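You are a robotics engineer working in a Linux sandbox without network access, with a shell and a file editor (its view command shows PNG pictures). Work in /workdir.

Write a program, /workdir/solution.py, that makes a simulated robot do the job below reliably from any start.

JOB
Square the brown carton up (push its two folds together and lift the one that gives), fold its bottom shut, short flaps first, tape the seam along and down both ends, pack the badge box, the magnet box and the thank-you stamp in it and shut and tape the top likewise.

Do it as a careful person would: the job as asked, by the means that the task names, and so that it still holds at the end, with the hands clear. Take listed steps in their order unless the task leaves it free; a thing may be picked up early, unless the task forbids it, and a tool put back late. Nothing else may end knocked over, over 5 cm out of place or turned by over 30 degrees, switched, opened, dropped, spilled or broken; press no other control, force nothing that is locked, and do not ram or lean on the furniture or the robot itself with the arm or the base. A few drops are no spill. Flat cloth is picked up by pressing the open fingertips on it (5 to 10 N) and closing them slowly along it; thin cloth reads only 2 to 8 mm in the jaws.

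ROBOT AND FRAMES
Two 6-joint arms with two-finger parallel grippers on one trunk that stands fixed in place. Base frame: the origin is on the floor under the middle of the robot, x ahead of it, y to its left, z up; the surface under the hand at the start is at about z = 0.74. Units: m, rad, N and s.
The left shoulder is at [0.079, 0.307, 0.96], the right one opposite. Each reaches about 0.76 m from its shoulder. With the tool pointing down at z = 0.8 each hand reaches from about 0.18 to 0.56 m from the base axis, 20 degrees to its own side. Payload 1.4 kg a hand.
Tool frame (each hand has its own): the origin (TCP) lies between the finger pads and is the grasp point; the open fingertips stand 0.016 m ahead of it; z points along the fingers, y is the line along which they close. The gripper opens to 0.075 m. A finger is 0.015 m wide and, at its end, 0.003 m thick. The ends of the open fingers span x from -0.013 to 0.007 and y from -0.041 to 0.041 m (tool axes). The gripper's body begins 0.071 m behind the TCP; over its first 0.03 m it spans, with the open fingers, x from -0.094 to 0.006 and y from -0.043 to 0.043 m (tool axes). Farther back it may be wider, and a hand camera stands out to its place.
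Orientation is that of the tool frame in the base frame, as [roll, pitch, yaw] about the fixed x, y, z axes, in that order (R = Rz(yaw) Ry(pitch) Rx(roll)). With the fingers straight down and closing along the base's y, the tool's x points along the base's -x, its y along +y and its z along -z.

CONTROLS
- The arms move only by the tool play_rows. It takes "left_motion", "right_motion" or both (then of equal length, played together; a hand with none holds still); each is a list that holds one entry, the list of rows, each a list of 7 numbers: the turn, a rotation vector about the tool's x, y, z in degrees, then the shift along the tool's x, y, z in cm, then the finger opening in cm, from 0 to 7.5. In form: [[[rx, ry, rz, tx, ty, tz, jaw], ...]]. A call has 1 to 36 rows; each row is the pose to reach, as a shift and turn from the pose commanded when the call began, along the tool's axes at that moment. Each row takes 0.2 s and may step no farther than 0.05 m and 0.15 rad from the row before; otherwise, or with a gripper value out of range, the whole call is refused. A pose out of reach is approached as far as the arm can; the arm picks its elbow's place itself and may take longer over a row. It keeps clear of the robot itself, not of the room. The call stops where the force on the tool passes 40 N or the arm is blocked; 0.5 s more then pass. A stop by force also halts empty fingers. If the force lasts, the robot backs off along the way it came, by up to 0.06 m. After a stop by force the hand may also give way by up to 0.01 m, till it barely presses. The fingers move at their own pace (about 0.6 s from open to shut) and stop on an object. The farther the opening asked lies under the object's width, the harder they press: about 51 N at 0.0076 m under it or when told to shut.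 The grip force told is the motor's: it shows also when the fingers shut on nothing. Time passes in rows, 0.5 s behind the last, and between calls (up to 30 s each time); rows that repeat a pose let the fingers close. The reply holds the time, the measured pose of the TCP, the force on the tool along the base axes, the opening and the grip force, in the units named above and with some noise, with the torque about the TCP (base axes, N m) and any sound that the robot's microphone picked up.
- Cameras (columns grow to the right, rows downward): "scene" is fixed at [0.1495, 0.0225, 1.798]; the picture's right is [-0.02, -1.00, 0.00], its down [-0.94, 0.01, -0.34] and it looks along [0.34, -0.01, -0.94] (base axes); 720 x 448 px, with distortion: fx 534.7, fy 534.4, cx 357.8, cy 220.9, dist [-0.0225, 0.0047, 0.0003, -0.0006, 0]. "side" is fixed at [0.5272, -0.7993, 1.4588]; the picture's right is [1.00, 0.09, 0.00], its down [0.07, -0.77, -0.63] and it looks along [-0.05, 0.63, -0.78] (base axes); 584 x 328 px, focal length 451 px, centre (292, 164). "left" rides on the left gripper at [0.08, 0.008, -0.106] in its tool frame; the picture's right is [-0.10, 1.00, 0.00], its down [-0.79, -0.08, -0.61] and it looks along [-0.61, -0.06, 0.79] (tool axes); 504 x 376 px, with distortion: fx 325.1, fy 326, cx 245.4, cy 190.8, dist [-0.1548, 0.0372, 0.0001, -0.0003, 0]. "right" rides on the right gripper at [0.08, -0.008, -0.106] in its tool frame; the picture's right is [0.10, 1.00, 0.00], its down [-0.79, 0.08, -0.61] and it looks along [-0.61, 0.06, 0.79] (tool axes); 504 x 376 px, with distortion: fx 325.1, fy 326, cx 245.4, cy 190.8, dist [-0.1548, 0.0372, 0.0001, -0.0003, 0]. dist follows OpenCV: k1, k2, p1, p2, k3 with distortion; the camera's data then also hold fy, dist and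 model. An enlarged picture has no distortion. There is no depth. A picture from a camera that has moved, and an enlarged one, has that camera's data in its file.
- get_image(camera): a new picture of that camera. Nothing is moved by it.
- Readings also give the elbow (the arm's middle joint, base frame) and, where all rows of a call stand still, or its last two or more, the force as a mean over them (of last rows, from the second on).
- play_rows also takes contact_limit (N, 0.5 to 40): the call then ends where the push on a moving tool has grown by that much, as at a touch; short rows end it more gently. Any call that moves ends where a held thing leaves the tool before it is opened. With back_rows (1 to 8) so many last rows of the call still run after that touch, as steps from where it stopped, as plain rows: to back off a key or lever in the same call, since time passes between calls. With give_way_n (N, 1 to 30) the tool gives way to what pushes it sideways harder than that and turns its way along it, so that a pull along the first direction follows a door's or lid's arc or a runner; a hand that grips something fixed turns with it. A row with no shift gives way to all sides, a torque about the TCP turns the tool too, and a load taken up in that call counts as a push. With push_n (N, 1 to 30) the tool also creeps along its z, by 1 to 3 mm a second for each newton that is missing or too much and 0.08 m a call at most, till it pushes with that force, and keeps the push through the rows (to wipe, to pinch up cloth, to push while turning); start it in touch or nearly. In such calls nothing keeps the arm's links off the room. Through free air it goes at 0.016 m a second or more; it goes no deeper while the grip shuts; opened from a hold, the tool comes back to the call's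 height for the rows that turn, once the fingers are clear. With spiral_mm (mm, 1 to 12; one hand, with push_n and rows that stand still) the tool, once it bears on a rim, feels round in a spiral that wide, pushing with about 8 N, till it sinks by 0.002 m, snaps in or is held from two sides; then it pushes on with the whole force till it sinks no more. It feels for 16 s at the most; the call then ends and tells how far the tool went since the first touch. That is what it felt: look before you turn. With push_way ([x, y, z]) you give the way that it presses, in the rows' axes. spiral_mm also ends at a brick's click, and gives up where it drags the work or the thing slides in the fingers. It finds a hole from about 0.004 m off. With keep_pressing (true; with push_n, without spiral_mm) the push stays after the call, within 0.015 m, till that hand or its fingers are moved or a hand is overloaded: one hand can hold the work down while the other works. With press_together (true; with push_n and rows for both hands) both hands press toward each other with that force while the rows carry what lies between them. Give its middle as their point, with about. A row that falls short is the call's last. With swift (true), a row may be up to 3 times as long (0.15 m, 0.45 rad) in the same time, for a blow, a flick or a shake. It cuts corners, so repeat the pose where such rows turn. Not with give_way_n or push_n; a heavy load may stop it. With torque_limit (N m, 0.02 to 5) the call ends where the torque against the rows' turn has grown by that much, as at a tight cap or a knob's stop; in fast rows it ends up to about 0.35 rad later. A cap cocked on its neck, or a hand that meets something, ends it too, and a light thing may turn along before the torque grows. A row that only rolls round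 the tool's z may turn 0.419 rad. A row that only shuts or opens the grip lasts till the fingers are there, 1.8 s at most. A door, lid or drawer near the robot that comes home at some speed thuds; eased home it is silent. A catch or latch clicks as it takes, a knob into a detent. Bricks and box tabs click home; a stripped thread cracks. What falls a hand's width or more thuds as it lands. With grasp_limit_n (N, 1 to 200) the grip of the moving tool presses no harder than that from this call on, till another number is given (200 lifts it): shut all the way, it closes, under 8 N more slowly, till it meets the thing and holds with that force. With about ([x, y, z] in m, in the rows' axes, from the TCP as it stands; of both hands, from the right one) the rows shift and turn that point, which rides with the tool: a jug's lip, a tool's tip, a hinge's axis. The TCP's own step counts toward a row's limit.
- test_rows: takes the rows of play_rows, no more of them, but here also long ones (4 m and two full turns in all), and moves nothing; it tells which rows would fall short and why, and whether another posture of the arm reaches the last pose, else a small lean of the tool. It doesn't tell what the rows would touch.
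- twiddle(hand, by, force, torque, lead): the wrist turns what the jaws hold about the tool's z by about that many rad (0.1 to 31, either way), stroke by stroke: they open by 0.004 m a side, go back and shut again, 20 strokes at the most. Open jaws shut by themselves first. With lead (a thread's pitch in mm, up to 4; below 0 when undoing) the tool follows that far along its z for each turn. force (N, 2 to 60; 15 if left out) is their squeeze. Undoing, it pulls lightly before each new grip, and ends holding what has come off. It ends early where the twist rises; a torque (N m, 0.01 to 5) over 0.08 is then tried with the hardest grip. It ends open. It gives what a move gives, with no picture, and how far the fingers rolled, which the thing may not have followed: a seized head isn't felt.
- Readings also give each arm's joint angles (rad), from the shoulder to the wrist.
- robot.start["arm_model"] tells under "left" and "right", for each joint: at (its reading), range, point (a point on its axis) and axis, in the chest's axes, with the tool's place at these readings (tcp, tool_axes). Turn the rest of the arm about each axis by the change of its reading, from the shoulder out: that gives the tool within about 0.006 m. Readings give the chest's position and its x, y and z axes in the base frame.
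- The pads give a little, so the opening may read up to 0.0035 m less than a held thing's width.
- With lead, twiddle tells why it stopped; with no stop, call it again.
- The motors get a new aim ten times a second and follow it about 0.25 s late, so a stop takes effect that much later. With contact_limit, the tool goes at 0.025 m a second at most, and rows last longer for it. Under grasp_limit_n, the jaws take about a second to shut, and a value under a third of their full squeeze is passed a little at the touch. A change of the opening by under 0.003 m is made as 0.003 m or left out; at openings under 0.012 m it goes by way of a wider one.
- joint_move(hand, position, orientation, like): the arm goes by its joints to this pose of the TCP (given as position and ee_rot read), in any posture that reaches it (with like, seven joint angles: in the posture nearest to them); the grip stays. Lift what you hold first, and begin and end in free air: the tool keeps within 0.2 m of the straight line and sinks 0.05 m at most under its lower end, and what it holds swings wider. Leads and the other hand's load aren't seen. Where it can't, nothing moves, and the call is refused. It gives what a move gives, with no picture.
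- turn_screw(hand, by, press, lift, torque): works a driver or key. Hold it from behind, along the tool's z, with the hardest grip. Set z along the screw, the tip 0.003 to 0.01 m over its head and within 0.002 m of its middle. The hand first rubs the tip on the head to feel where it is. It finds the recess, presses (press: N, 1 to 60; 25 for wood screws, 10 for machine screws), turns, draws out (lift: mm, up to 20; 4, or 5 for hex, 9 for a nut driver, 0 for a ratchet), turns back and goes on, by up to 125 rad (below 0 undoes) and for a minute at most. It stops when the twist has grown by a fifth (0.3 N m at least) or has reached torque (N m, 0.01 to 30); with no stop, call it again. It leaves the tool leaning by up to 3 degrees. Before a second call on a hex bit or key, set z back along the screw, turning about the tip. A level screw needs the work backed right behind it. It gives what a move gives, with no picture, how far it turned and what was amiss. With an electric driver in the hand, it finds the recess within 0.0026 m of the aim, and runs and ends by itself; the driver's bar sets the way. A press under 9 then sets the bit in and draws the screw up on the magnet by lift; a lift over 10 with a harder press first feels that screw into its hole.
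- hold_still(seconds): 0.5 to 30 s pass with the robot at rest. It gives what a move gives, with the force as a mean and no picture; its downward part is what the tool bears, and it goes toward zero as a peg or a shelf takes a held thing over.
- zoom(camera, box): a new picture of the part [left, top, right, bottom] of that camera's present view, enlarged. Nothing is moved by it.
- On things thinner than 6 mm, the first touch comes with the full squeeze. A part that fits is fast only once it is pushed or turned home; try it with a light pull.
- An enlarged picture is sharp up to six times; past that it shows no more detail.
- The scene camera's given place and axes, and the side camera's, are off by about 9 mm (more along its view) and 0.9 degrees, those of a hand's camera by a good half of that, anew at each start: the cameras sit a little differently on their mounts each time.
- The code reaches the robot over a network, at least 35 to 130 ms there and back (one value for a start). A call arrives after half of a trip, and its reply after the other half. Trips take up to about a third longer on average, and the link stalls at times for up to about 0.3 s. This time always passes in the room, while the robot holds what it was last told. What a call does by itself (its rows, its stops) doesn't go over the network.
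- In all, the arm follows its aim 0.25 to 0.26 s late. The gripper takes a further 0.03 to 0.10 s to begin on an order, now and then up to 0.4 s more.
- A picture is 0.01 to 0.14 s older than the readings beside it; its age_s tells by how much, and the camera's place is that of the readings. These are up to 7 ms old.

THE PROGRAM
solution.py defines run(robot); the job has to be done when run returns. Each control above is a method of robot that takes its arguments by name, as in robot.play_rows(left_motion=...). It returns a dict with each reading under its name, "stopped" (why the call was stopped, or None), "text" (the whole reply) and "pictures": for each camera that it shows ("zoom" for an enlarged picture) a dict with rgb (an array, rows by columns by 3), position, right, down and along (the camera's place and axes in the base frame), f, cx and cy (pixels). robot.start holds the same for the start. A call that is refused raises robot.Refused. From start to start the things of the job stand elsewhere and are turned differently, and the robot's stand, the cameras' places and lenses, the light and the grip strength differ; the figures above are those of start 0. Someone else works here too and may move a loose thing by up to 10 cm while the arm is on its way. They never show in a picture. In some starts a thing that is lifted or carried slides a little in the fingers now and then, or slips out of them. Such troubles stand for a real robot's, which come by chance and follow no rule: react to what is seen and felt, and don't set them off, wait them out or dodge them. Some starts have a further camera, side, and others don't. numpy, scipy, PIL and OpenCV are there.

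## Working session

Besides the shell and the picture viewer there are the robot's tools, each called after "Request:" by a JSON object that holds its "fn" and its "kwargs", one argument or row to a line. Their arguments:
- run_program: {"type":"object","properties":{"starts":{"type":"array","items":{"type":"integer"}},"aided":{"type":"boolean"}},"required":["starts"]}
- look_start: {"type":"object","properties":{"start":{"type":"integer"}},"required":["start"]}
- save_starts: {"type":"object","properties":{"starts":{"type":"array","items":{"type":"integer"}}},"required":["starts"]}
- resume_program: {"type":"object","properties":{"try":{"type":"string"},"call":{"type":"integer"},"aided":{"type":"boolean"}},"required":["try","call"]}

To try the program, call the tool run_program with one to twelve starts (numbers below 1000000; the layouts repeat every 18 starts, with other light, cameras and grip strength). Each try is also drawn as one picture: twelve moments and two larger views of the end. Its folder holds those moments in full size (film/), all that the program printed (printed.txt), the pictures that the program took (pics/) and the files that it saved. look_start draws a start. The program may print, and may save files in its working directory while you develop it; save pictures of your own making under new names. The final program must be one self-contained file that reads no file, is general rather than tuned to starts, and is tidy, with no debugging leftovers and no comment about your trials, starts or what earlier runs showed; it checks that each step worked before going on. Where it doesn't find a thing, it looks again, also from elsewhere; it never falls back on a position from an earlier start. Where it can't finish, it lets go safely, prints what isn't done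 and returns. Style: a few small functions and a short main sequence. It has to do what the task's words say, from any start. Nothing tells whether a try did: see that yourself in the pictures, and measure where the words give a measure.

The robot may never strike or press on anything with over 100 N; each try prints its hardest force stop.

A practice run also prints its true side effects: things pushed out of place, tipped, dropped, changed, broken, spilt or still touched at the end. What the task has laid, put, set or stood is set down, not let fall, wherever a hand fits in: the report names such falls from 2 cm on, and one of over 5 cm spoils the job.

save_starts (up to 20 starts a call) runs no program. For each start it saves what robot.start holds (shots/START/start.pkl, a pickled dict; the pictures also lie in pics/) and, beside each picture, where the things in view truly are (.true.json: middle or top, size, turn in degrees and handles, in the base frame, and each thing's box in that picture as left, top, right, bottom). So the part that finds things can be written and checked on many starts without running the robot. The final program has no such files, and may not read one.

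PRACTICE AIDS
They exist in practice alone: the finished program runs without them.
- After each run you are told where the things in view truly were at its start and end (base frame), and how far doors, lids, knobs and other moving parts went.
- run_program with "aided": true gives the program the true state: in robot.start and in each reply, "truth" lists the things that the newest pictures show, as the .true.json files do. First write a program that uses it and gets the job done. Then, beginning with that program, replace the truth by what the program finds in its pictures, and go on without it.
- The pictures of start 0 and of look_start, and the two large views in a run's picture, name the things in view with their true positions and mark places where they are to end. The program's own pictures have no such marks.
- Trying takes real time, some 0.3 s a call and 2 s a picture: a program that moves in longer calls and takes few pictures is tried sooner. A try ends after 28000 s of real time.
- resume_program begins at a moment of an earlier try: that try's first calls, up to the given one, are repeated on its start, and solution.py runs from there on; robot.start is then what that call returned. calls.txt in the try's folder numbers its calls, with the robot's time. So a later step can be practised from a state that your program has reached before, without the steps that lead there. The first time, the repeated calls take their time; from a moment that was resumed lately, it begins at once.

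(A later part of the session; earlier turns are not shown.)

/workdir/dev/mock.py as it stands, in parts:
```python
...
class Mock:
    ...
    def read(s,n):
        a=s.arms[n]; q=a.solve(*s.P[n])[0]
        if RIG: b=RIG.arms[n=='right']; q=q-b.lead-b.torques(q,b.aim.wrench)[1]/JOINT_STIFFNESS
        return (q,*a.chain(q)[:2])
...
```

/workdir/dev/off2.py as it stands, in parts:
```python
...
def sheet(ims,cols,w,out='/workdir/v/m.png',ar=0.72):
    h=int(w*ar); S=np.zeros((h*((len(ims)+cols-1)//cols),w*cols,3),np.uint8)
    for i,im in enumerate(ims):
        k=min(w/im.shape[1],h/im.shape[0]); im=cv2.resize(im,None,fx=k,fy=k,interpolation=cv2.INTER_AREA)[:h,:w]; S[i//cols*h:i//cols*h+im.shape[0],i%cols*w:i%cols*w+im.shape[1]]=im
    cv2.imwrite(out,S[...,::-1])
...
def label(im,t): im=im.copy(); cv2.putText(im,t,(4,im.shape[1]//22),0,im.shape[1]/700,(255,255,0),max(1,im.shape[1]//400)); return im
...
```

```bash
cd /workdir && awk '/^== pack/,0' runs/120_start59/log.txt | cut -c1-200 | head -150
```

```text
== pack #321 504s C[398 -33 792] el90 az18 W87 B93/96/90/90 T0/0/0/1
#322 pic scene find_box
  box [398 -35] [18 92 0 2 0 45 2] 0.92 0.96 true C[398 -33 792] el90 az18 W87 B93/96/90/90 T0/0/0/1
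  flaps [ 2.  0. -4.  0.]
#323 508s carry |l[339 115 848] e[-11 6 -6]3d F[0 0 1] g0 |r[441 -181 846] e[-3 -3 -8]2d F[-3 0 0] g0 C[398 -33 792] el90 az18 W87 B93/96/90/90 T0/0/0/1
#324 509s carry |l[363 52 809] e[-7 3 -5]2d F[-2 1 2] g0 |r[425 -120 812] e[0 0 -3]1d F[3 0 0] g0 C[398 -33 792] el90 az18 W87 B93/96/90/90 T0/0/0/1
#325 510s carry |l[372 50 814] e[1 1 -1]0d F[-2 1 1] g0 |r[424 -120 811] e[-1 0 -4]1d F[3 0 -2] g0 C[398 -33 792] el90 az18 W87 B93/96/90/90 T0/0/0/1
#326 512s carry |l[372 50 814] e[2 0 -1]0d F[-2 1 1] g0 |r[422 -120 815] e[-3 0 1]0d F[3 0 -1] g0 C[398 -33 792] el90 az18 W87 B93/96/90/90 T0/0/0/1
#327 514s carry |l[375 40 817] e[2 -1 2]0d F[-3 8 1] g0 |r[419 -109 816] e[-3 3 2]0d F[5 -6 -2] g0 C[398 -33 792] el90 az18 W87 B93/96/90/90 T0/0/0/1
#328 515s carry |l[363 35 818] e[5 -1 3]1d F[1 5 0] g0 |r[408 -115 816] e[-3 1 2]0d F[5 -5 0] g0 C[386 -39 792] el90 az18 W87 B93/96/90/90 T0/0/0/1
#329 516s carry |l[358 40 813] e[2 0 -1]0d F[2 -2 -1] g0 |r[418 -120 821] e[4 0 7]1d F[-2 0 -1] g0 C[386 -39 792] el90 az18 W87 B93/96/90/90 T0/0/0/1
#330 518s carry |l[335 101 858] e[0 -1 3]1d F[1 -1 -1] g0 |r[431 -181 850] e[-4 1 -4]1d F[0 0 -2] g0 C[386 -39 792] el90 az18 W87 B93/96/90/90 T0/0/0/1
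#331 521s rest C[386 -39 792] el90 az18 W87 B93/96/90/90 T0/0/0/1
#332 pic scene find_box
  box [387 -40] [18 93 0 2 0 45 2] 0.93 0.96 true C[386 -39 792] el90 az18 W87 B93/96/90/90 T0/0/0/1
  flaps [ 2. -1. -4.  0.]
#333 pic scene seen_inside
  inside badge box 0.0
#334 523s reach_for |l[352 323 845] e[-3 -2 -4]1d F[0 0 2] g75 C[386 -39 792] el90 az18 W87 B93/96/90/90 T0/0/0/1
#335 pic left reach_for
  item badge box [382 325] err [-6 -5] -1
#336 525s reach_for |l[379 325 783] e[-3 -1 -1]1d F[-2 0 1] g75 C[386 -39 792] el90 az18 W87 B93/96/90/90 T0/0/0/1
#337 526s reach_for |l[382 326 783] e[0 1 -1]0d F[-3 -1 0] g75 C[386 -39 792] el90 az18 W87 B93/96/90/90 T0/0/0/1
#338 527s reach_for |l[378 326 750] e[-4 1 1]0d F[0 0 2] g75 C[386 -39 792] el90 az18 W87 B93/96/90/90 T0/0/0/1
#339 531s take |l[378 327 748] e[-4 2 -1]0d F[1 0 5] g49 C[386 -39 792] el90 az18 W87 B93/96/90/90 T0/0/0/1
#340 532s put_in |l[388 326 837] e[6 1 -2]1d F[-1 0 -3] g50 C[386 -39 792] el90 az18 W87 B93/96/90/90 T0/0/0/1
#341 534s rest C[386 -39 792] el90 az18 W87 B93/96/90/90 T0/0/0/1 stopped:stopped in row 1 (left hand): the held thing left the tool; the commanded pose is now the measured one
#342 535s rest |l[382 330 856] e[0 0 0]0d F[1 0 0] g8 C[386 -39 792] el90 az18 W87 B93/96/90/90 T0/0/0/1
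#343 536s rest |l[382 330 856] e[0 0 0]0d F[0 0 1] g0 C[386 -39 792] el90 az18 W87 B93/96/90/90 T0/0/0/1
  TROUBLE pack stopped in row 1 (left hand): the held thing left the tool; the commanded pose is now the measured one
#344 537s let_go |l[382 330 856] e[0 0 0]0d F[1 0 0] g10 C[386 -39 792] el90 az18 W87 B93/96/90/90 T0/0/0/1
#345 538s let_go |l[382 330 856] e[0 0 0]0d F[2 0 0] g10 C[386 -39 792] el90 az18 W87 B93/96/90/90 T0/0/0/1
#346 540s withdraw |l[382 329 856] e[0 -1 0]0d F[0 0 0] g10 C[386 -39 792] el90 az18 W87 B93/96/90/90 T0/0/0/1
#347 541s withdraw |l[381 328 895] e[-1 -1 -1]0d F[0 0 -1] g10 C[386 -39 792] el90 az18 W87 B93/96/90/90 T0/0/0/1
#348 543s withdraw |l[381 329 983] e[0 -1 -1]0d F[-3 0 -2] g10 C[386 -39 792] el90 az18 W87 B93/96/90/90 T0/0/0/1
#349 544s back_off C[386 -39 792] el90 az18 W87 B93/96/90/90 T0/0/0/1
#350 545s back_off C[386 -39 792] el90 az18 W87 B93/96/90/90 T0/0/0/1
#351 pic scene find_box
  box [387 -40] [18 92 0 2 0 45 2] 0.93 0.95 true C[386 -39 792] el90 az18 W87 B93/96/90/90 T0/0/0/1
  flaps [ 1. -1.  0.  0.]
#352 pic scene seen_inside
  inside badge box 0.0
#353 547s reach_for |l[355 323 843] e[-2 -2 -6]1d F[0 0 1] g75 C[386 -39 792] el90 az18 W87 B93/96/90/90 T0/0/0/1
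#354 pic left reach_for
  item badge box [386 332] err [-5 -5] -1
#355 549s reach_for |l[361 338 846] e[0 -1 -3]0d F[-2 0 0] g75 C[386 -39 792] el90 az18 W87 B93/96/90/90 T0/0/0/1
#356 pic left reach_for
  item badge box [385 334] err [-6 -3] 0
#357 551s reach_for |l[381 335 781] e[-4 1 -3]0d F[-2 -1 1] g75 C[386 -39 792] el90 az18 W87 B93/96/90/90 T0/0/0/1
#358 552s reach_for |l[387 333 784] e[2 -1 0]0d F[-3 1 0] g75 C[386 -39 792] el90 az18 W87 B93/96/90/90 T0/0/0/1
#359 553s reach_for |l[381 333 749] e[-4 -2 0]1d F[-1 0 1] g75 C[386 -39 792] el90 az18 W87 B93/96/90/90 T0/0/0/1
#360 557s take |l[380 333 747] e[-5 -1 -2]0d F[0 0 4] g49 C[386 -39 792] el90 az18 W87 B93/96/90/90 T0/0/0/1
#361 558s put_in |l[392 334 836] e[7 -1 -3]1d F[0 -1 -2] g49 C[386 -39 792] el90 az18 W87 B93/96/90/90 T0/0/0/1
#362 560s rest C[386 -39 792] el90 az18 W87 B93/96/90/90 T0/0/0/1
#363 pic scene find_box
  box [387 -40] [18 92 0 2 0 45 2] 0.93 0.95 true C[386 -39 792] el90 az18 W87 B93/96/90/90 T0/0/0/1
  flaps [ 2. -1.  0.  0.]
#364 564s put_in |l[387 -36 961] e[-2 -5 1]1d F[-4 3 -2] g49 C[386 -39 792] el90 az18 W87 B93/96/90/90 T0/0/0/1
#365 567s put_in |l[386 -13 818] e[1 2 -1]0d F[-4 3 0] g49 C[387 -34 792] el90 az20 W87 B93/95/90/90 T0/0/-1/1
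#366 568s put_in |l[382 -12 813] e[-3 2 -6]1d F[4 -2 -1] g49 C[387 -34 792] el90 az20 W87 B93/95/90/90 T0/0/-1/1
#367 569s put_in |l[381 -12 814] e[-4 2 -5]1d F[0 1 -2] g49 C[387 -34 792] el90 az20 W87 B93/95/90/90 T0/0/-1/1
#368 571s put_in |l[382 -15 758] e[-3 -1 1]0d F[1 1 2] g49 C[387 -34 792] el90 az20 W87 B93/93/90/90 T0/0/-1/1
#369 pic left put_in
  in badge box
#370 573s let_go |l[382 -15 756] e[-3 0 -1]0d F[1 0 1] g58 C[386 -32 792] el90 az20 W87 B93/93/90/90 T0/0/-1/1
#371 576s put_in |l[390 -32 957] e[0 -2 -3]1d F[-1 0 0] g58 C[386 -31 792] el90 az20 W87 B93/93/90/90 T0/0/-1/1
#372 579s rest C[386 -31 792] el90 az20 W87 B93/93/90/90 T0/0/-1/1
#373 pic scene find_box
  box [386 -33] [20 93 0 2 0 -1 2] 0.96 0.99 true C[386 -31 792] el90 az20 W87 B93/93/90/90 T0/0/-1/1
  flaps [ 1. -1. -5.  0.]
#374 pic scene seen_inside
  inside magnet box 0.0
#375 582s reach_for |l[251 325 851] e[-4 0 -3]1d F[1 1 2] g75 C[386 -31 792] el90 az20 W87 B93/93/90/90 T0/0/-1/1
#376 pic left reach_for
  item magnet box [275 324] err [-5 -6] -1
#377 584s reach_for |l[273 324 788] e[-2 0 -1]1d F[1 0 2] g75 C[386 -31 792] el90 az20 W87 B93/93/90/90 T0/0/-1/1
#378 585s reach_for |l[270 323 752] e[-4 -1 -2]1d F[0 1 1] g75 C[386 -31 792] el90 az20 W87 B93/93/90/90 T0/0/-1/1
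#379 589s take |l[270 324 751] e[-4 0 -3]1d F[0 0 5] g44 C[386 -31 792] el90 az20 W87 B93/93/90/90 T0/0/-1/1
#380 590s put_in |l[281 325 843] e[6 0 -1]2d F[0 1 -3] g44 C[386 -31 792] el90 az20 W87 B93/93/90/90 T0/0/-1/1
#381 591s rest C[386 -31 792] el90 az20 W87 B93/93/90/90 T0/0/-1/1
#382 pic scene find_box
  box [386 -32] [20 93 0 2 0 0 2] 0.96 0.99 true C[386 -31 792] el90 az20 W87 B93/93/90/90 T0/0/-1/1
  flaps [ 1. -1. -5.  0.]
#383 596s put_in |l[394 -54 951] e[-5 -1 -9]1d F[-2 2 -2] g44 C[386 -31 792] el90 az20 W87 B93/93/90/90 T0/0/-1/1
#384 598s put_in |l[402 -64 816] e[-1 1 -3]1d F[-4 4 -2] g44 C[386 -31 792] el90 az20 W87 B93/93/90/90 T0/0/-1/1
#385 600s put_in |l[405 -65 819] e[1 1 0]0d F[-2 2 -2] g44 C[386 -31 792] el90 az20 W87 B93/93/90/90 T0/0/-1/1
#386 602s put_in |l[403 -65 761] e[-1 0 -1]1d F[0 0 0] g44 C[386 -31 792] el90 az20 W87 B93/92/90/90 T0/0/-1/1
#387 pic left put_in
  in magnet box
#388 603s let_go |l[403 -65 760] e[-1 0 -2]1d F[0 1 2] g53 C[387 -33 792] el90 az20 W87 B93/90/90/90 T0/0/-1/1
#389 606s put_in |l[400 -52 957] e[1 0 -3]1d F[3 -3 1] g53 C[387 -34 792] el90 az20 W87 B93/90/90/90 T0/0/-1/1
#390 610s rest C[387 -34 792] el90 az20 W87 B93/90/90/90 T0/0/-1/1
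#391 pic scene find_box
  box [387 -35] [20 93 0 2 -1 -1 2] 0.96 0.99 true C[387 -34 792] el90 az20 W87 B93/90/90/90 T0/0/-1/1
  flaps [ 1. -1. -5. -1.]
#392 613s reach_for |l[453 325 844] e[-1 0 -3]0d F[-3 0 0] g75 C[387 -34 792] el90 az20 W87 B93/90/90/90 T0/0/-1/1
#393 pic left reach_for
  item thank-you stamp [486 325] err [-3 -5] 0
#394 615s reach_for |l[486 325 779] e[0 0 -3]0d F[-3 1 0] g75 C[387 -34 792] el90 az20 W87 B93/90/90/90 T0/0/-1/1
#395 616s reach_for |l[484 324 776] e[-2 0 -6]1d F[4 1 -1] g75 C[387 -34 792] el90 az20 W87 B93/90/90/90 T0/0/-1/1
#396 617s reach_for |l[482 324 777] e[-3 0 -5]1d F[0 1 -1] g75 C[387 -34 792] el90 az20 W87 B93/90/90/90 T0/0/-1/1
#397 618s reach_for |l[485 325 749] e[-1 0 2]0d F[0 -2 1] g75 C[387 -34 792] el90 az20 W87 B93/90/90/90 T0/0/-1/1
#398 622s take |l[485 325 748] e[-1 0 1]0d F[0 0 4] g40 C[387 -34 792] el90 az20 W87 B93/90/90/90 T0/0/-1/1
#399 623s put_in |l[490 325 836] e[3 0 -1]1d F[0 1 -2] g40 C[387 -34 792] el90 az20 W87 B93/90/90/90 T0/0/-1/1
#400 626s rest C[387 -34 792] el90 az20 W87 B93/90/90/90 T0/0/-1/1
#401 pic scene find_box
  box [387 -35] [20 92 0 2 0 0 2] 0.96 0.99 true C[387 -34 792] el90 az20 W87 B93/90/90/90 T0/0/-1/1
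  flaps [ 1. -1. -2. -1.]
#402 630s put_in |l[409 60 988] e[18 87 28]5d F[-1 -1 0] g10 q[27 25 69 68 81 43] dq[-10 -10 8 0 -1 -14] sent[37 35 60 67 80 57] C[387 -34 792] el90 az20 W87 B93/90/90/90 T0/0/-1/1 stopped:stopped in 
#403 631s put_in |l[409 60 988] e[0 0 0]0d F[0 0 0] g0 C[387 -34 792] el90 az20 W87 B93/90/90/90 T0/0/-1/1
#404 632s put_in |l[409 60 988] e[0 0 0]0d F[1 0 1] g0 C[387 -34 792] el90 az20 W87 B93/90/90/90 T0/0/-1/1
  TROUBLE pack stopped in row 13 (left hand): the held thing left the tool; the commanded pose is now the measured one
#405 633s let_go |l[409 60 988] e[0 0 0]0d F[0 0 0] g10 C[387 -34 792] el90 az20 W87 B93/90/90/90 T0/0/-1/1
#406 635s let_go |l[409 60 988] e[0 0 0]0d F[0 0 0] g10 C[387 -34 792] el90 az20 W87 B93/90/90/90 T0/0/-1/1
#407 636s withdraw |l[409 62 987] e[0 1 -1]0d F[0 0 0] g10 C[387 -34 792] el90 az20 W87 B93/90/90/90 T0/0/-1/1
#408 638s withdraw |l[407 64 1027] e[1 -2 0]0d F[-3 1 -2] g10 C[387 -34 792] el90 az20 W87 B93/90/90/90 T0/0/-1/1
#409 639s withdraw |l[407 64 1027] e[1 -2 0]0d F[-3 1 -3] g10 C[387 -34 792] el90 az20 W87 B93/90/90/90 T0/0/-1/1
#410 640s back_off C[387 -34 792] el90 az20 W87 B93/90/90/90 T0/0/-1/1
#411 641s back_off C[387 -34 792] el90 az20 W87 B93/90/90/90 T0/0/-1/1
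#412 pic scene find_box
  box [387 -35] [20 92 0 2 0 -1 2] 0.96 0.99 true C[387 -34 792] el90 az20 W87 B93/90/90/90 T0/0/-1/1
  flaps [ 2. -1. -1. -1.]
#413 pic scene seen_inside
  inside badge box 0.62
#414 pic scene find_box
  box [387 -35] [20 92 0 2 0 0 2] 0.96 0.99 true C[387 -34 792] el90 az20 W87 B93/90/90/90 T0/0/-1/1
  flaps [ 2. -1. -2. -1.]
#415 pic scene seen_inside
  inside magnet box 0.62
#416 pic scene find_box
  box [387 -35] [20 92 0 2 0 -1 2] 0.96 0.99 true C[387 -34 792] el90 az20 W87 B93/90/90/90 T0/0/-1/1
  flaps [ 2. -1. -1. -1.]
#417 645s reach_for |l[461 323 846] e[0 -2 -1]0d F[-3 0 0] g75 C[387 -34 792] el90 az20 W87 B93/90/90/90 T0/0/-1/1
#418 pic left reach_for
  item thank-you stamp None
#419 647s rest C[387 -34 792] el90 az20 W87 B93/90/90/90 T0/0/-1/1
#420 pic scene views_around
#421 651s reach_for |l[418 126 853] e[2 -2 6]1d F[-4 4 2] g75 C[387 -34 792] el90 az20 W87 B93/90/90/90 T0/0/-1/1
#422 pic left reach_for
  item thank-you stamp [438 119] err [153 -264] -20
#423 652s reach_for |l[468 101 804] e[28 -16 22]7d F[1 1 5] g75 C[387 -34 792] el90 az20 W87 B93/90/90/90 T0/0/-1/1
#424 653s reach_for |l[429 125 768] e[-8 7 -14]3d F[0 -1 1] g75 C[387 -34 792] el90 az20 W87 B93/90/90/90 T0/0/-1/1
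#425 654s reach_for |l[437 120 774] e[-1 2 -8]1d F[0 1 -1] g75 C[387 -34 792] el90 az20 W87 B93/90/90/90 T0/0/-1/1
#426 656s reach_for |l[441 118 750] e[3 -1 3]1d F[0 1 2] g75 C[387 -34 792] el90 az20 W87 B93/90/90/90 T0/0/-1/1
#427 660s take |l[440 118 749] e[2 -1 2]1d F[0 1 5] g39 C[438 -108 858] el39 az40 W87 B93/90/90/90 T0/-21/8/1
#428 661s put_in |l[443 118 834] e[5 -1 -3]1d F[0 0 -1] g39 C[377 -166 792] el90 az41 W87 B92/90/90/90 T0/-9/8/1 heard:thud
#429 664s rest C[377 -166 792] el90 az41 W87 B92/90/90/90 T0/-9/8/1
#430 pic scene find_box
  box [377 -167] [41 92 0 -8 0 45 2] 0.97 0.99 true C[377 -166 792] el90 az41 W87 B92/90/90/90 T0/-9/8/1
  flaps [-9.  1.  7. -1.]
```

```bash
cd /workdir && awk '/^== pack/,0' runs/120_start59/log.txt | cut -c1-220 | sed -n 151,215p; ls runs/120_start59/pics | tail -50 | tr '\n' ' '
```

```text
  TROUBLE pack the carton is out of reach
#431 666s let_go C[377 -166 792] el90 az41 W87 B92/90/90/90 T0/-9/8/1
#432 667s back_off C[377 -166 792] el90 az41 W87 B92/90/90/90 T0/-9/8/1
#433 670s put_back |l[435 119 894] e[-2 1 -3]1d F[-4 2 -2] g39 C[377 -166 792] el90 az41 W87 B92/90/90/90 T0/-9/8/1
#434 672s put_back |l[436 117 775] e[-2 -1 -2]0d F[1 0 0] g39 C[377 -166 792] el90 az41 W87 B92/90/90/90 T0/-9/8/1
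#435 674s put_back |l[437 117 749] e[-1 -2 0]0d F[0 0 2] g39 C[377 -166 792] el90 az41 W87 B92/90/90/90 T0/-9/8/1
#436 675s put_back |l[437 117 749] e[-1 -2 2]0d F[1 -1 3] g39 C[377 -166 792] el90 az41 W87 B92/90/90/90 T0/-9/8/1
#437 676s let_go |l[437 117 748] e[-1 -1 1]0d F[0 -1 1] g67 C[377 -166 792] el90 az41 W87 B92/90/90/90 T0/-9/8/1
#438 678s put_back |l[442 115 824] e[4 -3 -3]1d F[0 1 0] g67 C[377 -166 792] el90 az41 W87 B92/90/90/90 T0/-9/8/1
#439 679s back_off C[377 -166 792] el90 az41 W87 B92/90/90/90 T0/-9/8/1
#440 pic scene find_box
  box [377 -167] [41 92 0 -8 1 0 2] 0.97 0.99 true C[377 -166 792] el90 az41 W87 B92/90/90/90 T0/-9/8/1
  flaps [-9.  0.  7. -1.]
#441 684s carry |l[250 -71 847] e[-5 3 -7]2d F[0 0 1] g0 |r[452 -300 852] e[-2 -1 -2]1d F[-3 2 0] g0 C[377 -166 792] el90 az41 W87 B92/90/90/90 T0/-9/8/1
#442 686s carry |l[297 -119 836] e[1 1 22]0d F[-1 3 0] g0 |r[410 -254 812] e[-2 -1 -3]1d F[3 -2 -1] g0 C[377 -166 792] el90 az41 W87 B92/90/90/90 T0/-9/8/1
#443 687s carry |l[298 -116 829] e[2 4 15]1d F[0 3 1] g0 |r[411 -254 812] e[-1 -1 -3]1d F[0 0 -2] g0 C[377 -166 792] el90 az41 W87 B92/90/90/90 T0/-9/8/1 left hand out of reach, approached as far as the arm can:row 1 (ro
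#444 688s carry |l[297 -116 830] e[0 0 1]0d F[0 0 1] g0 |r[411 -254 812] e[-1 -1 -2]1d F[1 -2 -1] g0 C[377 -166 792] el90 az41 W87 B92/90/90/90 T0/-9/8/1
#445 688s carry |l[297 -116 830] e[0 0 1]0d F[0 0 0] g0 |r[411 -255 811] e[0 -1 -1]0d F[-1 0 0] g0 C[377 -166 792] el90 az41 W87 B92/90/90/90 T0/-9/8/1
  TROUBLE pack left hand out of reach, approached as far as the arm can
#446 690s let_go |l[297 -116 830] e[0 0 1]0d F[0 0 0] g10 |r[411 -255 811] e[0 -1 -1]0d F[0 0 0] g0 C[377 -166 792] el90 az41 W87 B92/90/90/90 T0/-9/8/1
#447 691s let_go |l[297 -116 830] e[0 0 1]0d F[-1 1 0] g10 |r[411 -255 811] e[0 -1 -1]0d F[2 0 0] g10 C[377 -166 792] el90 az41 W87 B92/90/90/90 T0/-9/8/1
#448 692s withdraw |l[296 -117 830] e[-1 -1 0]0d F[-1 0 0] g10 |r[410 -256 811] e[-1 -1 0]0d F[-2 0 0] g10 C[377 -166 792] el90 az41 W87 B92/90/90/90 T0/-9/8/1
#449 694s withdraw |l[281 -113 858] e[-1 1 -4]1d F[0 0 -2] g10 |r[410 -268 841] e[-2 2 -4]0d F[0 1 -2] g10 C[377 -166 792] el90 az41 W87 B92/90/90/90 T0/-9/8/1
#450 696s withdraw |l[285 -115 1001] e[2 -1 0]0d F[1 0 -1] g10 |r[454 -278 968] e[40 -8 -14]11d F[1 1 -2] g10 q[-12 34 65 87 43 -71] dq[0 0 1 -12 0 0] sent[-12 33 63 88 44 -71] C[377 -166 792] el90 az41 W87 B92/90/90/90 
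#451 698s back_off |r[454 -278 968] e[40 -8 -14]11d F[0 1 -2] g10 q[-12 34 65 86 43 -71] dq[0 0 1 -12 0 0] sent[-12 33 63 88 44 -71] C[377 -166 792] el90 az41 W87 B92/90/90/90 T0/-9/8/1
#452 699s back_off C[377 -166 792] el90 az41 W87 B92/90/90/90 T0/-9/8/1
#453 pic scene find_box
  box [377 -167] [41 92 0 -9 1 0 2] 0.97 0.99 true C[377 -166 792] el90 az41 W87 B92/90/90/90 T0/-9/8/1
  flaps [-9.  0.  7. -1.]
#454 704s carry |l[250 -70 849] e[-4 4 -5]2d F[0 0 1] g0 |r[453 -302 853] e[-1 -2 -2]1d F[-4 1 0] g0 C[377 -166 792] el90 az41 W87 B92/90/90/90 T0/-9/8/1
#455 706s carry |l[294 -121 836] e[-1 -1 21]0d F[0 3 1] g0 |r[408 -253 808] e[-5 0 -7]1d F[3 -2 -1] g0 C[377 -166 792] el90 az41 W87 B92/90/90/90 T0/-9/8/1
#456 707s carry |l[297 -118 829] e[2 3 15]1d F[-1 3 0] g0 |r[409 -253 809] e[-3 0 -5]0d F[1 -1 -1] g0 C[377 -166 792] el90 az41 W87 B92/90/90/90 T0/-9/8/1 left hand out of reach, approached as far as the arm can:row 1 (r
#457 708s carry |l[297 -118 830] e[0 0 0]0d F[0 1 0] g0 |r[409 -253 810] e[-3 0 -4]0d F[2 -1 -1] g0 C[377 -166 792] el90 az41 W87 B92/90/90/90 T0/-9/8/1
#458 708s carry |l[297 -118 830] e[-1 0 0]0d F[0 0 0] g0 |r[409 -253 809] e[0 -1 -1]0d F[1 0 0] g0 C[377 -166 792] el90 az41 W87 B92/90/90/90 T0/-9/8/1
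  TROUBLE pack left hand out of reach, approached as far as the arm can
#459 710s let_go |l[297 -117 830] e[0 0 1]0d F[0 0 0] g10 |r[409 -253 809] e[0 -1 -1]0d F[0 0 1] g0 C[377 -166 792] el90 az41 W87 B92/90/90/90 T0/-9/8/1
#460 711s let_go |l[297 -117 830] e[0 0 1]0d F[-1 0 1] g10 |r[409 -253 809] e[0 0 -1]0d F[0 0 -1] g10 C[377 -166 792] el90 az41 W87 B92/90/90/90 T0/-9/8/1
#461 712s withdraw |l[296 -118 830] e[-1 -1 0]0d F[0 -1 1] g10 |r[409 -255 809] e[0 -2 0]0d F[0 1 0] g10 C[377 -166 792] el90 az41 W87 B92/90/90/90 T0/-9/8/1
#462 714s withdraw |l[281 -115 859] e[-1 0 -4]0d F[0 1 -2] g10 |r[408 -268 839] e[-2 0 -4]1d F[0 0 -2] g10 C[377 -166 792] el90 az41 W87 B92/90/90/90 T0/-9/8/1
#463 716s withdraw |l[286 -116 1004] e[3 -1 1]1d F[0 1 -1] g10 |r[448 -276 969] e[36 -8 -13]10d F[0 0 -1] g10 q[-12 33 67 86 43 -71] dq[0 0 1 -11 0 0] sent[-12 32 65 88 43 -71] C[377 -166 792] el90 az41 W87 B92/90/90/90 
#464 718s back_off |r[448 -276 969] e[36 -8 -13]10d F[0 0 -1] g10 q[-12 33 67 86 43 -71] dq[0 0 1 -11 0 0] sent[-12 32 65 88 43 -71] C[377 -166 792] el90 az41 W87 B92/90/90/90 T0/-9/8/1
#465 719s back_off C[377 -166 792] el90 az41 W87 B92/90/90/90 T0/-9/8/1
#466 pic scene find_box
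  box [377 -167] [41 92 0 -9 1 45 2] 0.97 0.99 true C[377 -166 792] el90 az41 W87 B92/90/90/90 T0/-9/8/1
  flaps [-9.  0.  7. -1.]
#467 724s carry |l[251 -72 848] e[-4 2 -6]2d F[0 0 1] g0 |r[450 -300 854] e[-4 0 -1]1d F[-4 2 0] g0 C[377 -166 792] el90 az41 W87 B92/90/90/90 T0/-9/8/1
#468 726s carry |l[294 -120 837] e[-2 0 23]0d F[0 3 0] g0 |r[409 -254 810] e[-4 -1 -5]1d F[2 -2 -1] g0 C[377 -166 792] el90 az41 W87 B92/90/90/90 T0/-9/8/1
#469 727s carry |l[296 -117 828] e[0 4 14]1d F[-1 2 1] g0 |r[410 -253 812] e[-3 0 -3]1d F[2 -1 -1] g0 C[377 -166 792] el90 az41 W87 B92/90/90/90 T0/-9/8/1 left hand out of reach, approached as far as the arm can:row 1 (r
#470 728s carry |l[295 -117 829] e[-1 0 1]0d F[1 -1 0] g0 |r[410 -253 812] e[-3 0 -2]1d F[2 -1 -1] g0 C[377 -166 792] el90 az41 W87 B92/90/90/90 T0/-9/8/1
#471 728s carry |l[295 -117 829] e[-1 0 1]0d F[1 0 0] g0 |r[409 -254 811] e[0 -1 -1]0d F[1 0 -1] g0 C[377 -166 792] el90 az41 W87 B92/90/90/90 T0/-9/8/1
  TROUBLE pack left hand out of reach, approached as far as the arm can
#472 730s let_go |l[295 -117 829] e[0 0 1]0d F[-1 0 1] g10 |r[409 -254 811] e[0 -1 -1]0d F[-1 0 -1] g0 C[377 -166 792] el90 az41 W87 B92/90/90/90 T0/-9/8/1
#473 731s let_go |l[295 -117 829] e[0 0 1]0d F[0 -1 0] g10 |r[409 -254 811] e[0 -1 -1]0d F[0 0 -1] g10 C[377 -166 792] el90 az41 W87 B92/90/90/90 T0/-9/8/1
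#474 733s withdraw |l[295 -118 829] e[-1 -1 0]0d F[0 -1 0] g10 |r[409 -255 811] e[0 -1 0]0d F[1 -1 0] g10 C[377 -166 792] el90 az41 W87 B92/90/90/90 T0/-9/8/1
#475 734s withdraw |l[281 -112 859] e[0 3 -3]1d F[1 0 -2] g10 |r[408 -266 843] e[-2 2 -1]0d F[0 0 -1] g10 C[377 -166 792] el90 az41 W87 B92/90/90/90 T0/-9/8/1
#476 736s withdraw |l[284 -115 999] e[3 -1 -2]0d F[0 0 -2] g10 |r[452 -275 968] e[40 -6 -14]11d F[-1 1 -2] g10 q[-12 33 66 86 43 -71] dq[0 0 0 -12 0 0] sent[-12 32 64 88 43 -71] C[377 -166 792] el90 az41 W87 B92/90/90/90
#477 738s back_off |r[452 -275 969] e[40 -5 -13]11d F[0 0 -2] g10 q[-12 34 65 87 43 -71] dq[0 0 0 -11 0 0] sent[-12 32 64 88 43 -71] C[377 -166 792] el90 az41 W87 B92/90/90/90 T0/-9/8/1
#478 739s back_off C[377 -166 792] el90 az41 W87 B92/90/90/90 T0/-9/8/1
#479 pic scene find_box
  box [377 -167] [41 92 0 -9 1 45 2] 0.97 0.99 true C[377 -166 792] el90 az41 W87 B92/90/90/90 T0/-9/8/1
  flaps [-9.  0.  7. -1.]
#480 744s carry |l[252 -73 848] e[-2 1 -6]2d F[1 0 1] g0 |r[452 -302 853] e[-2 -2 -2]1d F[-4 1 -1] g0 C[377 -166 792] el90 az41 W87 B92/90/90/90 T0/-9/8/1
#481 746s carry |l[296 -121 837] e[0 -1 22]0d F[-1 3 0] g0 |r[409 -253 809] e[-4 0 -6]1d F[4 -1 -1] g0 C[377 -166 792] el90 az41 W87 B92/90/90/90 T0/-9/8/1
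#482 747s carry |l[298 -117 828] e[3 3 14]1d F[0 2 2] g0 |r[410 -253 811] e[-3 0 -4]1d F[1 -1 -2] g0 C[377 -166 792] el90 az41 W87 B92/90/90/90 T0/-9/8/1 left hand out of reach, approached as far as the arm can:row 1 (ro
#483 748s carry |l[298 -118 829] e[0 0 1]0d F[0 0 1] g0 |r[410 -252 811] e[-2 1 -4]1d F[1 0 -1] g0 C[377 -166 792] el90 az41 W87 B92/90/90/90 T0/-9/8/1
398_left.json 398_left.png 400_left.json 400_left.png 407_zoom.json 407_zoom.png 414_left.json 414_left.png 418_zoom.json 418_zoom.png 419_zoom.json 419_zoom.png 421_left.json 421_left.png 427_zoom.json 427_zoom.png 433_left.json 433_left.png 437_zoom.json 437_zoom.png 439_left.json 439_left.png 447_zoom.json 447_zoom.png 459_zoom.json 459_zoom.png 460_zoom.json 460_zoom.png 461_zoom.json 461_zoom.png 462_zoom.json 462_zoom.png 463_zoom.json 463_zoom.png 465_left.json 465_left.png 467_scene.json 467_scene.png 469_left.json 469_left.png 477_zoom.json 477_zoom.png 487_zoom.json 487_zoom.png 501_zoom.json 501_zoom.png 514_zoom.json 514_zoom.png 528_zoom.json 528_zoom.png 
```

```bash
cd /workdir && cat src/6_stand.py src/8_turn.py
```

```text
# ---- standing the carton up and moving it

WORK_PLACES = {False: np.array([0.357, -0.032, 17 * DEG]), True: np.array([0.385, -0.04, 19.5 * DEG])}
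SAG = 12 * DEG
SQUEEZE = 6


class Box:
    """The standing carton: the middle of its rim, and its directions along and across the seam."""

    def __init__(self, place, rim):
        self.place, self.short_flaps, self.long_flaps = place, (95, 95), (90, 90)
        self.c, self.u, self.v = np.array([place[0], place[1], rim]), heading(place[2]), heading(place[2] + np.pi / 2)

    def at(self, u, v, z):
        return self.c + u * self.u + v * self.v + z * Z


def rim_height(upright):
    return TABLE + LONG_WALL + (CARD if upright else FLAP + 0.0005)


def standing_carton(upright, usual=STRAIGHT):
    """The carton on its closed bottom, or else on its top flaps, which may sway."""
    def shape(x, y, yaw, corner=90 * DEG, sway=0.0, *flaps):
        height = rim_height(upright) - LONG_WALL / 2 - (not upright) * FLAP * (1 - np.cos(sway))
        return carton(np.array([x, y, height]), turn(yaw * Z), corner,
                      np.full(4, 90 * DEG) if upright else (0, 0, sway, -sway), flaps or usual)
    return shape


def flap_angle(view, box, out, usual, start=-1.0, least=0.095):
    """A flap's angle, going by the dashes of corrugation on its edge; usual if it lies too flat to show them."""
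    along, hinge, half, most = (box.u, WIDTH / 2, 0.1, 80) if abs(out @ box.v) > 0.5 else (box.v, LENGTH / 2, 0.068, 59)
    angles, steps = np.arange(-25, most)[:, None, None] * DEG, np.arange(start * half, half, 0.001)[:, None]
    pixels = view.project(box.c + steps * along + (hinge - FLAP * np.sin(angles)) * out + FLAP * np.cos(angles) * Z)
    light, card = np.log(sample(view.light, pixels) + 1), cv2.blur(sample(view.mask('brown'), pixels), (19, 1)) > 0.5
    dashes = np.median(cv2.dilate(card * np.abs(light - cv2.blur(light, (19, 1))), np.ones((5, 1))), 1)
    return angles.flat[dashes.argmax()] / DEG if dashes.max() > least else usual


def find_box(rig):
    """Measures the standing carton, and how far its upper flaps are bent in."""
    (x, y, yaw), shape = rig.places['carton'], standing_carton(rig.upright)
    rig.rest()
    view = rig.overview(np.array([x, y, TABLE + 0.1]), 0.55)
    evidence, fits = view.mask('brown') - view.mask('table'), []
    for long_flaps in (0, 0), (0, 45), (45, 0), (45, 45), (90, 90):
        rest = np.radians([90, 0, rig.short_flaps, rig.short_flaps, *long_flaps])
        place = search(view, lambda *place: shape(*place, *rest), 'brown', np.array([x, y]), 0.13,
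                       yaw + np.arange(-32, 33, 4) * DEG)[1]
        fits.append(fit([view], shape, 'brown', np.r_[place, rest], [0.02, 0.02, 0.1, 0.1, 0.05, 0.1, 0.1, 0.25, 0.25]))
    found = max(fits, key=lambda found: (paint(evidence.shape, view.project(shape(*found.x))) * evidence).sum())
    note('box', found.x, found.seen, found.matched)  #dev
    check(found.seen > 0.25 and found.matched > 0.6, 'the carton does not stand as it should')
    rig.places['carton'] = found.x[:3]
    box = Box(found.x[:3], rim_height(rig.upright))
    box.short_flaps = [flap_angle(view, box, side * box.u, rig.short_flaps, least=0.15) for side in (1, -1)]
    box.long_flaps = [flap_angle(view, box, side * box.v, max(fitted / DEG, 45))
                      for side, fitted in zip((1, -1), found.x[7:])]
    note('flaps', np.round(box.short_flaps + box.long_flaps))  #dev
    return box


def follow_box(rig, box):
    """Measures the shut carton again while the hands are on it; None if it is not about there."""
    view, guess = rig.overview(box.c, 0.5), np.r_[box.c[:2], box.place[2], 90 * DEG, 0, SHUT]
    found = fit([view], standing_carton(rig.upright), 'brown', guess,
                [0.015, 0.012, 0.04, 0.03, 0.1] + [0.01] * 4, (0.035, 0.025, 0.015, 0.008, 0.004, 0.003))
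    note('box', found.x, found.seen, found.matched)  #dev
    if found.seen < 0.22 or found.matched < 0.55:
        return None
    box = Box(found.x[:3], box.c[2])
    check(all(flap_angle(view, box, side * box.v, 90, 0, 0.18) == 90 for side in (1, -1)), 'a long flap is not shut')
    return box


def tip_up(rig, place):
    """Tips the carton up onto its top flaps by a bottom flap, and turns it lengthwise."""
    arm, goal = rig.right, WORK_PLACES[False]
    held = np.array([-LONG_WALL / 2 - 0.058, 0, (WIDTH + CARD) / 2])
    foot = np.array([LONG_WALL / 2 + FLAP, 0, -WIDTH / 2 - CARD])
    start = on_table(place) + turn(place[2] * Z) @ held

    def standing(sag=0.0, lift=0.0):
        R = turn(goal[2] * Z) @ turn(sag * X)
        hinge = Box(goal, rim_height(False)).at(0, -(WIDTH + CARD) / 2, lift)
        return Aim(hinge + 0.058 * R[:, 2], R @ frame(lean(X, 22), Y))

    def tipped(share):
        yaw, pitch = place[2] + (goal[2] - 90 * DEG - place[2]) * share ** 1.5, (28 + 62 * share) * DEG
        height = (turn(pitch * Y) @ (held - foot))[2] + min(0.022, 0.1 * share)
        return Aim(on_table(start + (standing(SAG).p - start) * [share ** 2, share, 0], height),
                   turn(yaw * Z) @ turn((pitch + SAG * share) * Y) @ frame(heading(22 * DEG), -Z))

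    pinch = Aim(on_table(start, 0.18) + 0.008 * heading(place[2]), tipped(0).R, OPEN)
    before = pinch._replace(p=pinch.p - 0.055 * pinch.R[:, 2] * [1, 1, 0])
    rig.travel({arm: before._replace(p=before.p + 0.12 * Z)})
    rig.go(arm, before, pinch, step=0.02)
    rig.grip([arm], 0)
    check(arm.gap > 0.001, 'the flap is not in the fingers')
    rig.go(arm, *map(tipped, np.linspace(0, 1, 13)[1:]), standing(SAG, 0.022), step=0.015, swing=0.07, hold=0)
    rig.go(arm, standing(SAG, 0.004), standing(), step=0.006, swing=0.05)
    rig.grip([arm], 0.03)
    rig.shift({arm: 0.05 * Z})


def find_stance(rig, *guesses):
    """Which of several shapes, each about at a place, the carton has; and its x, y and yaw then."""
    rig.rest()
    view, fits = rig.overview(on_table(rig.places['carton'], 0.1), 0.65), []
    for which, (shape, near) in enumerate(guesses):
        score, place = search(view, shape, 'brown', near[:2], 0.16, near[2] + np.arange(-40, 41, 4) * DEG)
        found = fit([view], shape, 'brown', np.r_[place, 90 * DEG], [0.02, 0.02, 0.1, 0.1])
        fits.append((2 * score + found.seen, which, found))
    _, which, found = max(fits)
    note('stance', [(round(s, 2), f.x.round(3), round(f.seen, 2), round(f.matched, 2)) for s, _, f in fits])  #dev
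    check(found.seen > 0.3 and found.matched > 0.5, 'the carton does not stand as it should')
    rig.places['carton'] = found.x[:3]
    return which, found.x[:3]


def stand(rig):
    """Stands the carton bottom up."""
    for _ in range(3):
        stands, place = find_stance(rig, (lambda x, y, yaw, corner=90 * DEG: lying_carton(x, y, yaw, corner),
                                          rig.places['carton']), (standing_carton(False), WORK_PLACES[False]))
        if stands:
            return
        tip_up(rig, place)
    raise Trouble('the carton does not stay on end')


def on_walls(rig, pose, force=0.0, gap=0.0, up=0.0):
    """Both hands on the long walls; pose gives the x, y, yaw and height of the point between them, and their lean."""
    v, leg = heading(pose[2] + np.pi / 2), {}
    for arm in rig.arms:
        side = arm.side * v
        point = on_table(pose, pose[3] + up) + (WIDTH / 2 + CARD + 0.002 + gap) * side
        leg[arm] = touch(point, turn(-pose[4] * DEG * v) @ frame(lean(-side, 36), v), -force * side, 0)
    return leg


def ahead_of(place, by):
    return place + np.r_[by * heading(place[2])[:2], 0]


def carry(rig, poses):
    """Squeezes the long walls between the sides of the shut fingertips, about which the carton can swing."""
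    hands, first, last = partial(on_walls, rig), poses[0], poses[-1]
    rig.travel(hands(first, 0, 0.07, 0.04))
    rig.move([hands(first, 0, 0.03), hands(first, 0, 0.008)], step=0.02)
    rig.settle(rig.arms)
    rig.move([hands(first, 2), hands(first, SQUEEZE)], rows=3)
    try:
        check(abs(rig.span() - WIDTH - 0.01) < 0.014, 'the carton is not between the hands')
        rig.move([hands(pose, SQUEEZE) for pose in poses[1:]], step=0.008, swing=0.07, hold=2)
    finally:
        rig.move([hands(last, 2), hands(last, 0, 0.005)], rows=2, hold=0)
    rig.move([hands(last, 0, 0.03), hands(last, 0, 0.07, 0.04)], hold=0)


def bring_to_work_place(rig):
    """Slides the standing carton to where both arms can work on it."""
    goal, height = WORK_PLACES[rig.upright], rim_height(rig.upright) - TABLE - 0.03
    for left in range(4, -1, -1):
        box = find_box(rig)
        if (np.abs(box.place - goal) < np.array([0.008, 0.01, 2.5 * DEG]) * (1 + 0.5 * (left < 3))).all():
            return box
        check(left, 'the carton could not be brought to its place')
        ways = [[(*ahead_of(place, by), height, forwards) for place in np.linspace(box.place, goal, 3)]
                for by, forwards in ((0, 25), (-0.03, 35), (0.03, 15), (-0.06, 35), (0.06, 10))]
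        carry(rig, max(ways, key=lambda way: min(0, *(arm.ease([aim]) for arm, aim
                                                      in on_walls(rig, way[0], 0, 0.07, 0.04).items()))))
        rig.places['carton'] = goal


# ---- turning the carton over

HALF_SIZE = np.array([LENGTH / 2 + CARD, (FLAP + LONG_WALL + CARD) / 2])


def carton_on_end(x, y, yaw, corner=90 * DEG):
    """The carton on a short wall; yaw points from its closed bottom to its open top."""
    centre = np.array([x, y, TABLE + HALF_SIZE[0]]) - (FLAP - CARD) / 2 * heading(yaw)
    R = turn(yaw * Z) @ turn(-90 * DEG * Y) @ turn((90 * DEG - corner) * Z)
    return carton(centre, R, corner, STRAIGHT, np.full(4, 90 * DEG))


def quarter_turn(rig, place, half, pivot, goal, forwards):
    """Lifts the carton by a pivot, from which it swings a quarter turn towards the robot, and sets it down at goal.

    Its half size, and the pivot's place from its middle, are given forwards and upwards."""
    start, end, top = ahead_of(place, pivot[0]), ahead_of(goal, -pivot[1]), norm(half + pivot) + 0.012
    carry(rig, [(*start, half[1] + pivot[1], forwards), (*(start + end) / 2, top, 30), (*end, top, 30),
                (*end, half[0] + pivot[0] - 0.004, 30)])
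    rig.places['carton'] = goal


def turn_over(rig):
    """Turns the carton over its near end, in two quarter turns."""
    goal = WORK_PLACES[True]
    for _ in range(6):
        shapes = standing_carton(rig.upright, STRAIGHT if rig.upright else SHUT), carton_on_end
        on_end, place = find_stance(rig, *((shape, rig.places['carton']) for shape in shapes))
        if on_end:
            rig.upright, rig.short_flaps = True, 0
            quarter_turn(rig, place, HALF_SIZE[::-1], np.array([0.014, 0]), goal, 0)
        elif rig.upright:
            return
        else:
            quarter_turn(rig, place, HALF_SIZE, np.array([0.075, 0.028]), goal - [0, 0, 12 * DEG], 30)
    raise Trouble('the carton could not be turned over')
```

```bash
cd /workdir && ls runs/120_start59/film; cat > /tmp/a.py <<'E'
exec(open('/workdir/dev/off2.py').read())
d='/workdir/runs/120_start59/pics/'
ims=[label(np.ascontiguousarray(cv2.imread(d+n+'.png')[...,::-1]),n) for n in ('463_zoom','467_scene','469_left','477_zoom')]
sheet(ims,2,600,ar=0.8)
E
python3 /tmp/a.py; grep -n "" runs/120_start59/calls.txt | sed -n 470,480p | cut -c1-300; cat runs/120_start59/printed.txt | tail -20 | cut -c1-300
```

```text
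00_0s.png
01_30s.png
02_62s.png
03_97s.png
04_131s.png
05_179s.png
06_253s.png
07_354s.png
08_489s.png
09_571s.png
10_647s.png
11_760s.png
470:470 727.5 s joint_move
471:471 728.3 s joint_move
472:472 729.7 s play_rows
473:473 731.3 s play_rows
474:474 732.7 s play_rows
475:475 734.0 s play_rows
476:476 735.8 s play_rows
477:477 737.7 s joint_move
478:478 739.1 s joint_move
479:479 739.1 s zoom
480:480 744.3 s play_rows
pack: stopped in row 1 (left hand): the held thing left the tool; the commanded pose is now the measured one
pack: stopped in row 13 (left hand): the held thing left the tool; the commanded pose is now the measured one
pack: the carton is out of reach
pack: left hand out of reach, approached as far as the arm can
pack: left hand out of reach, approached as far as the arm can
pack: left hand out of reach, approached as far as the arm can
pack: left hand out of reach, approached as far as the arm can
```

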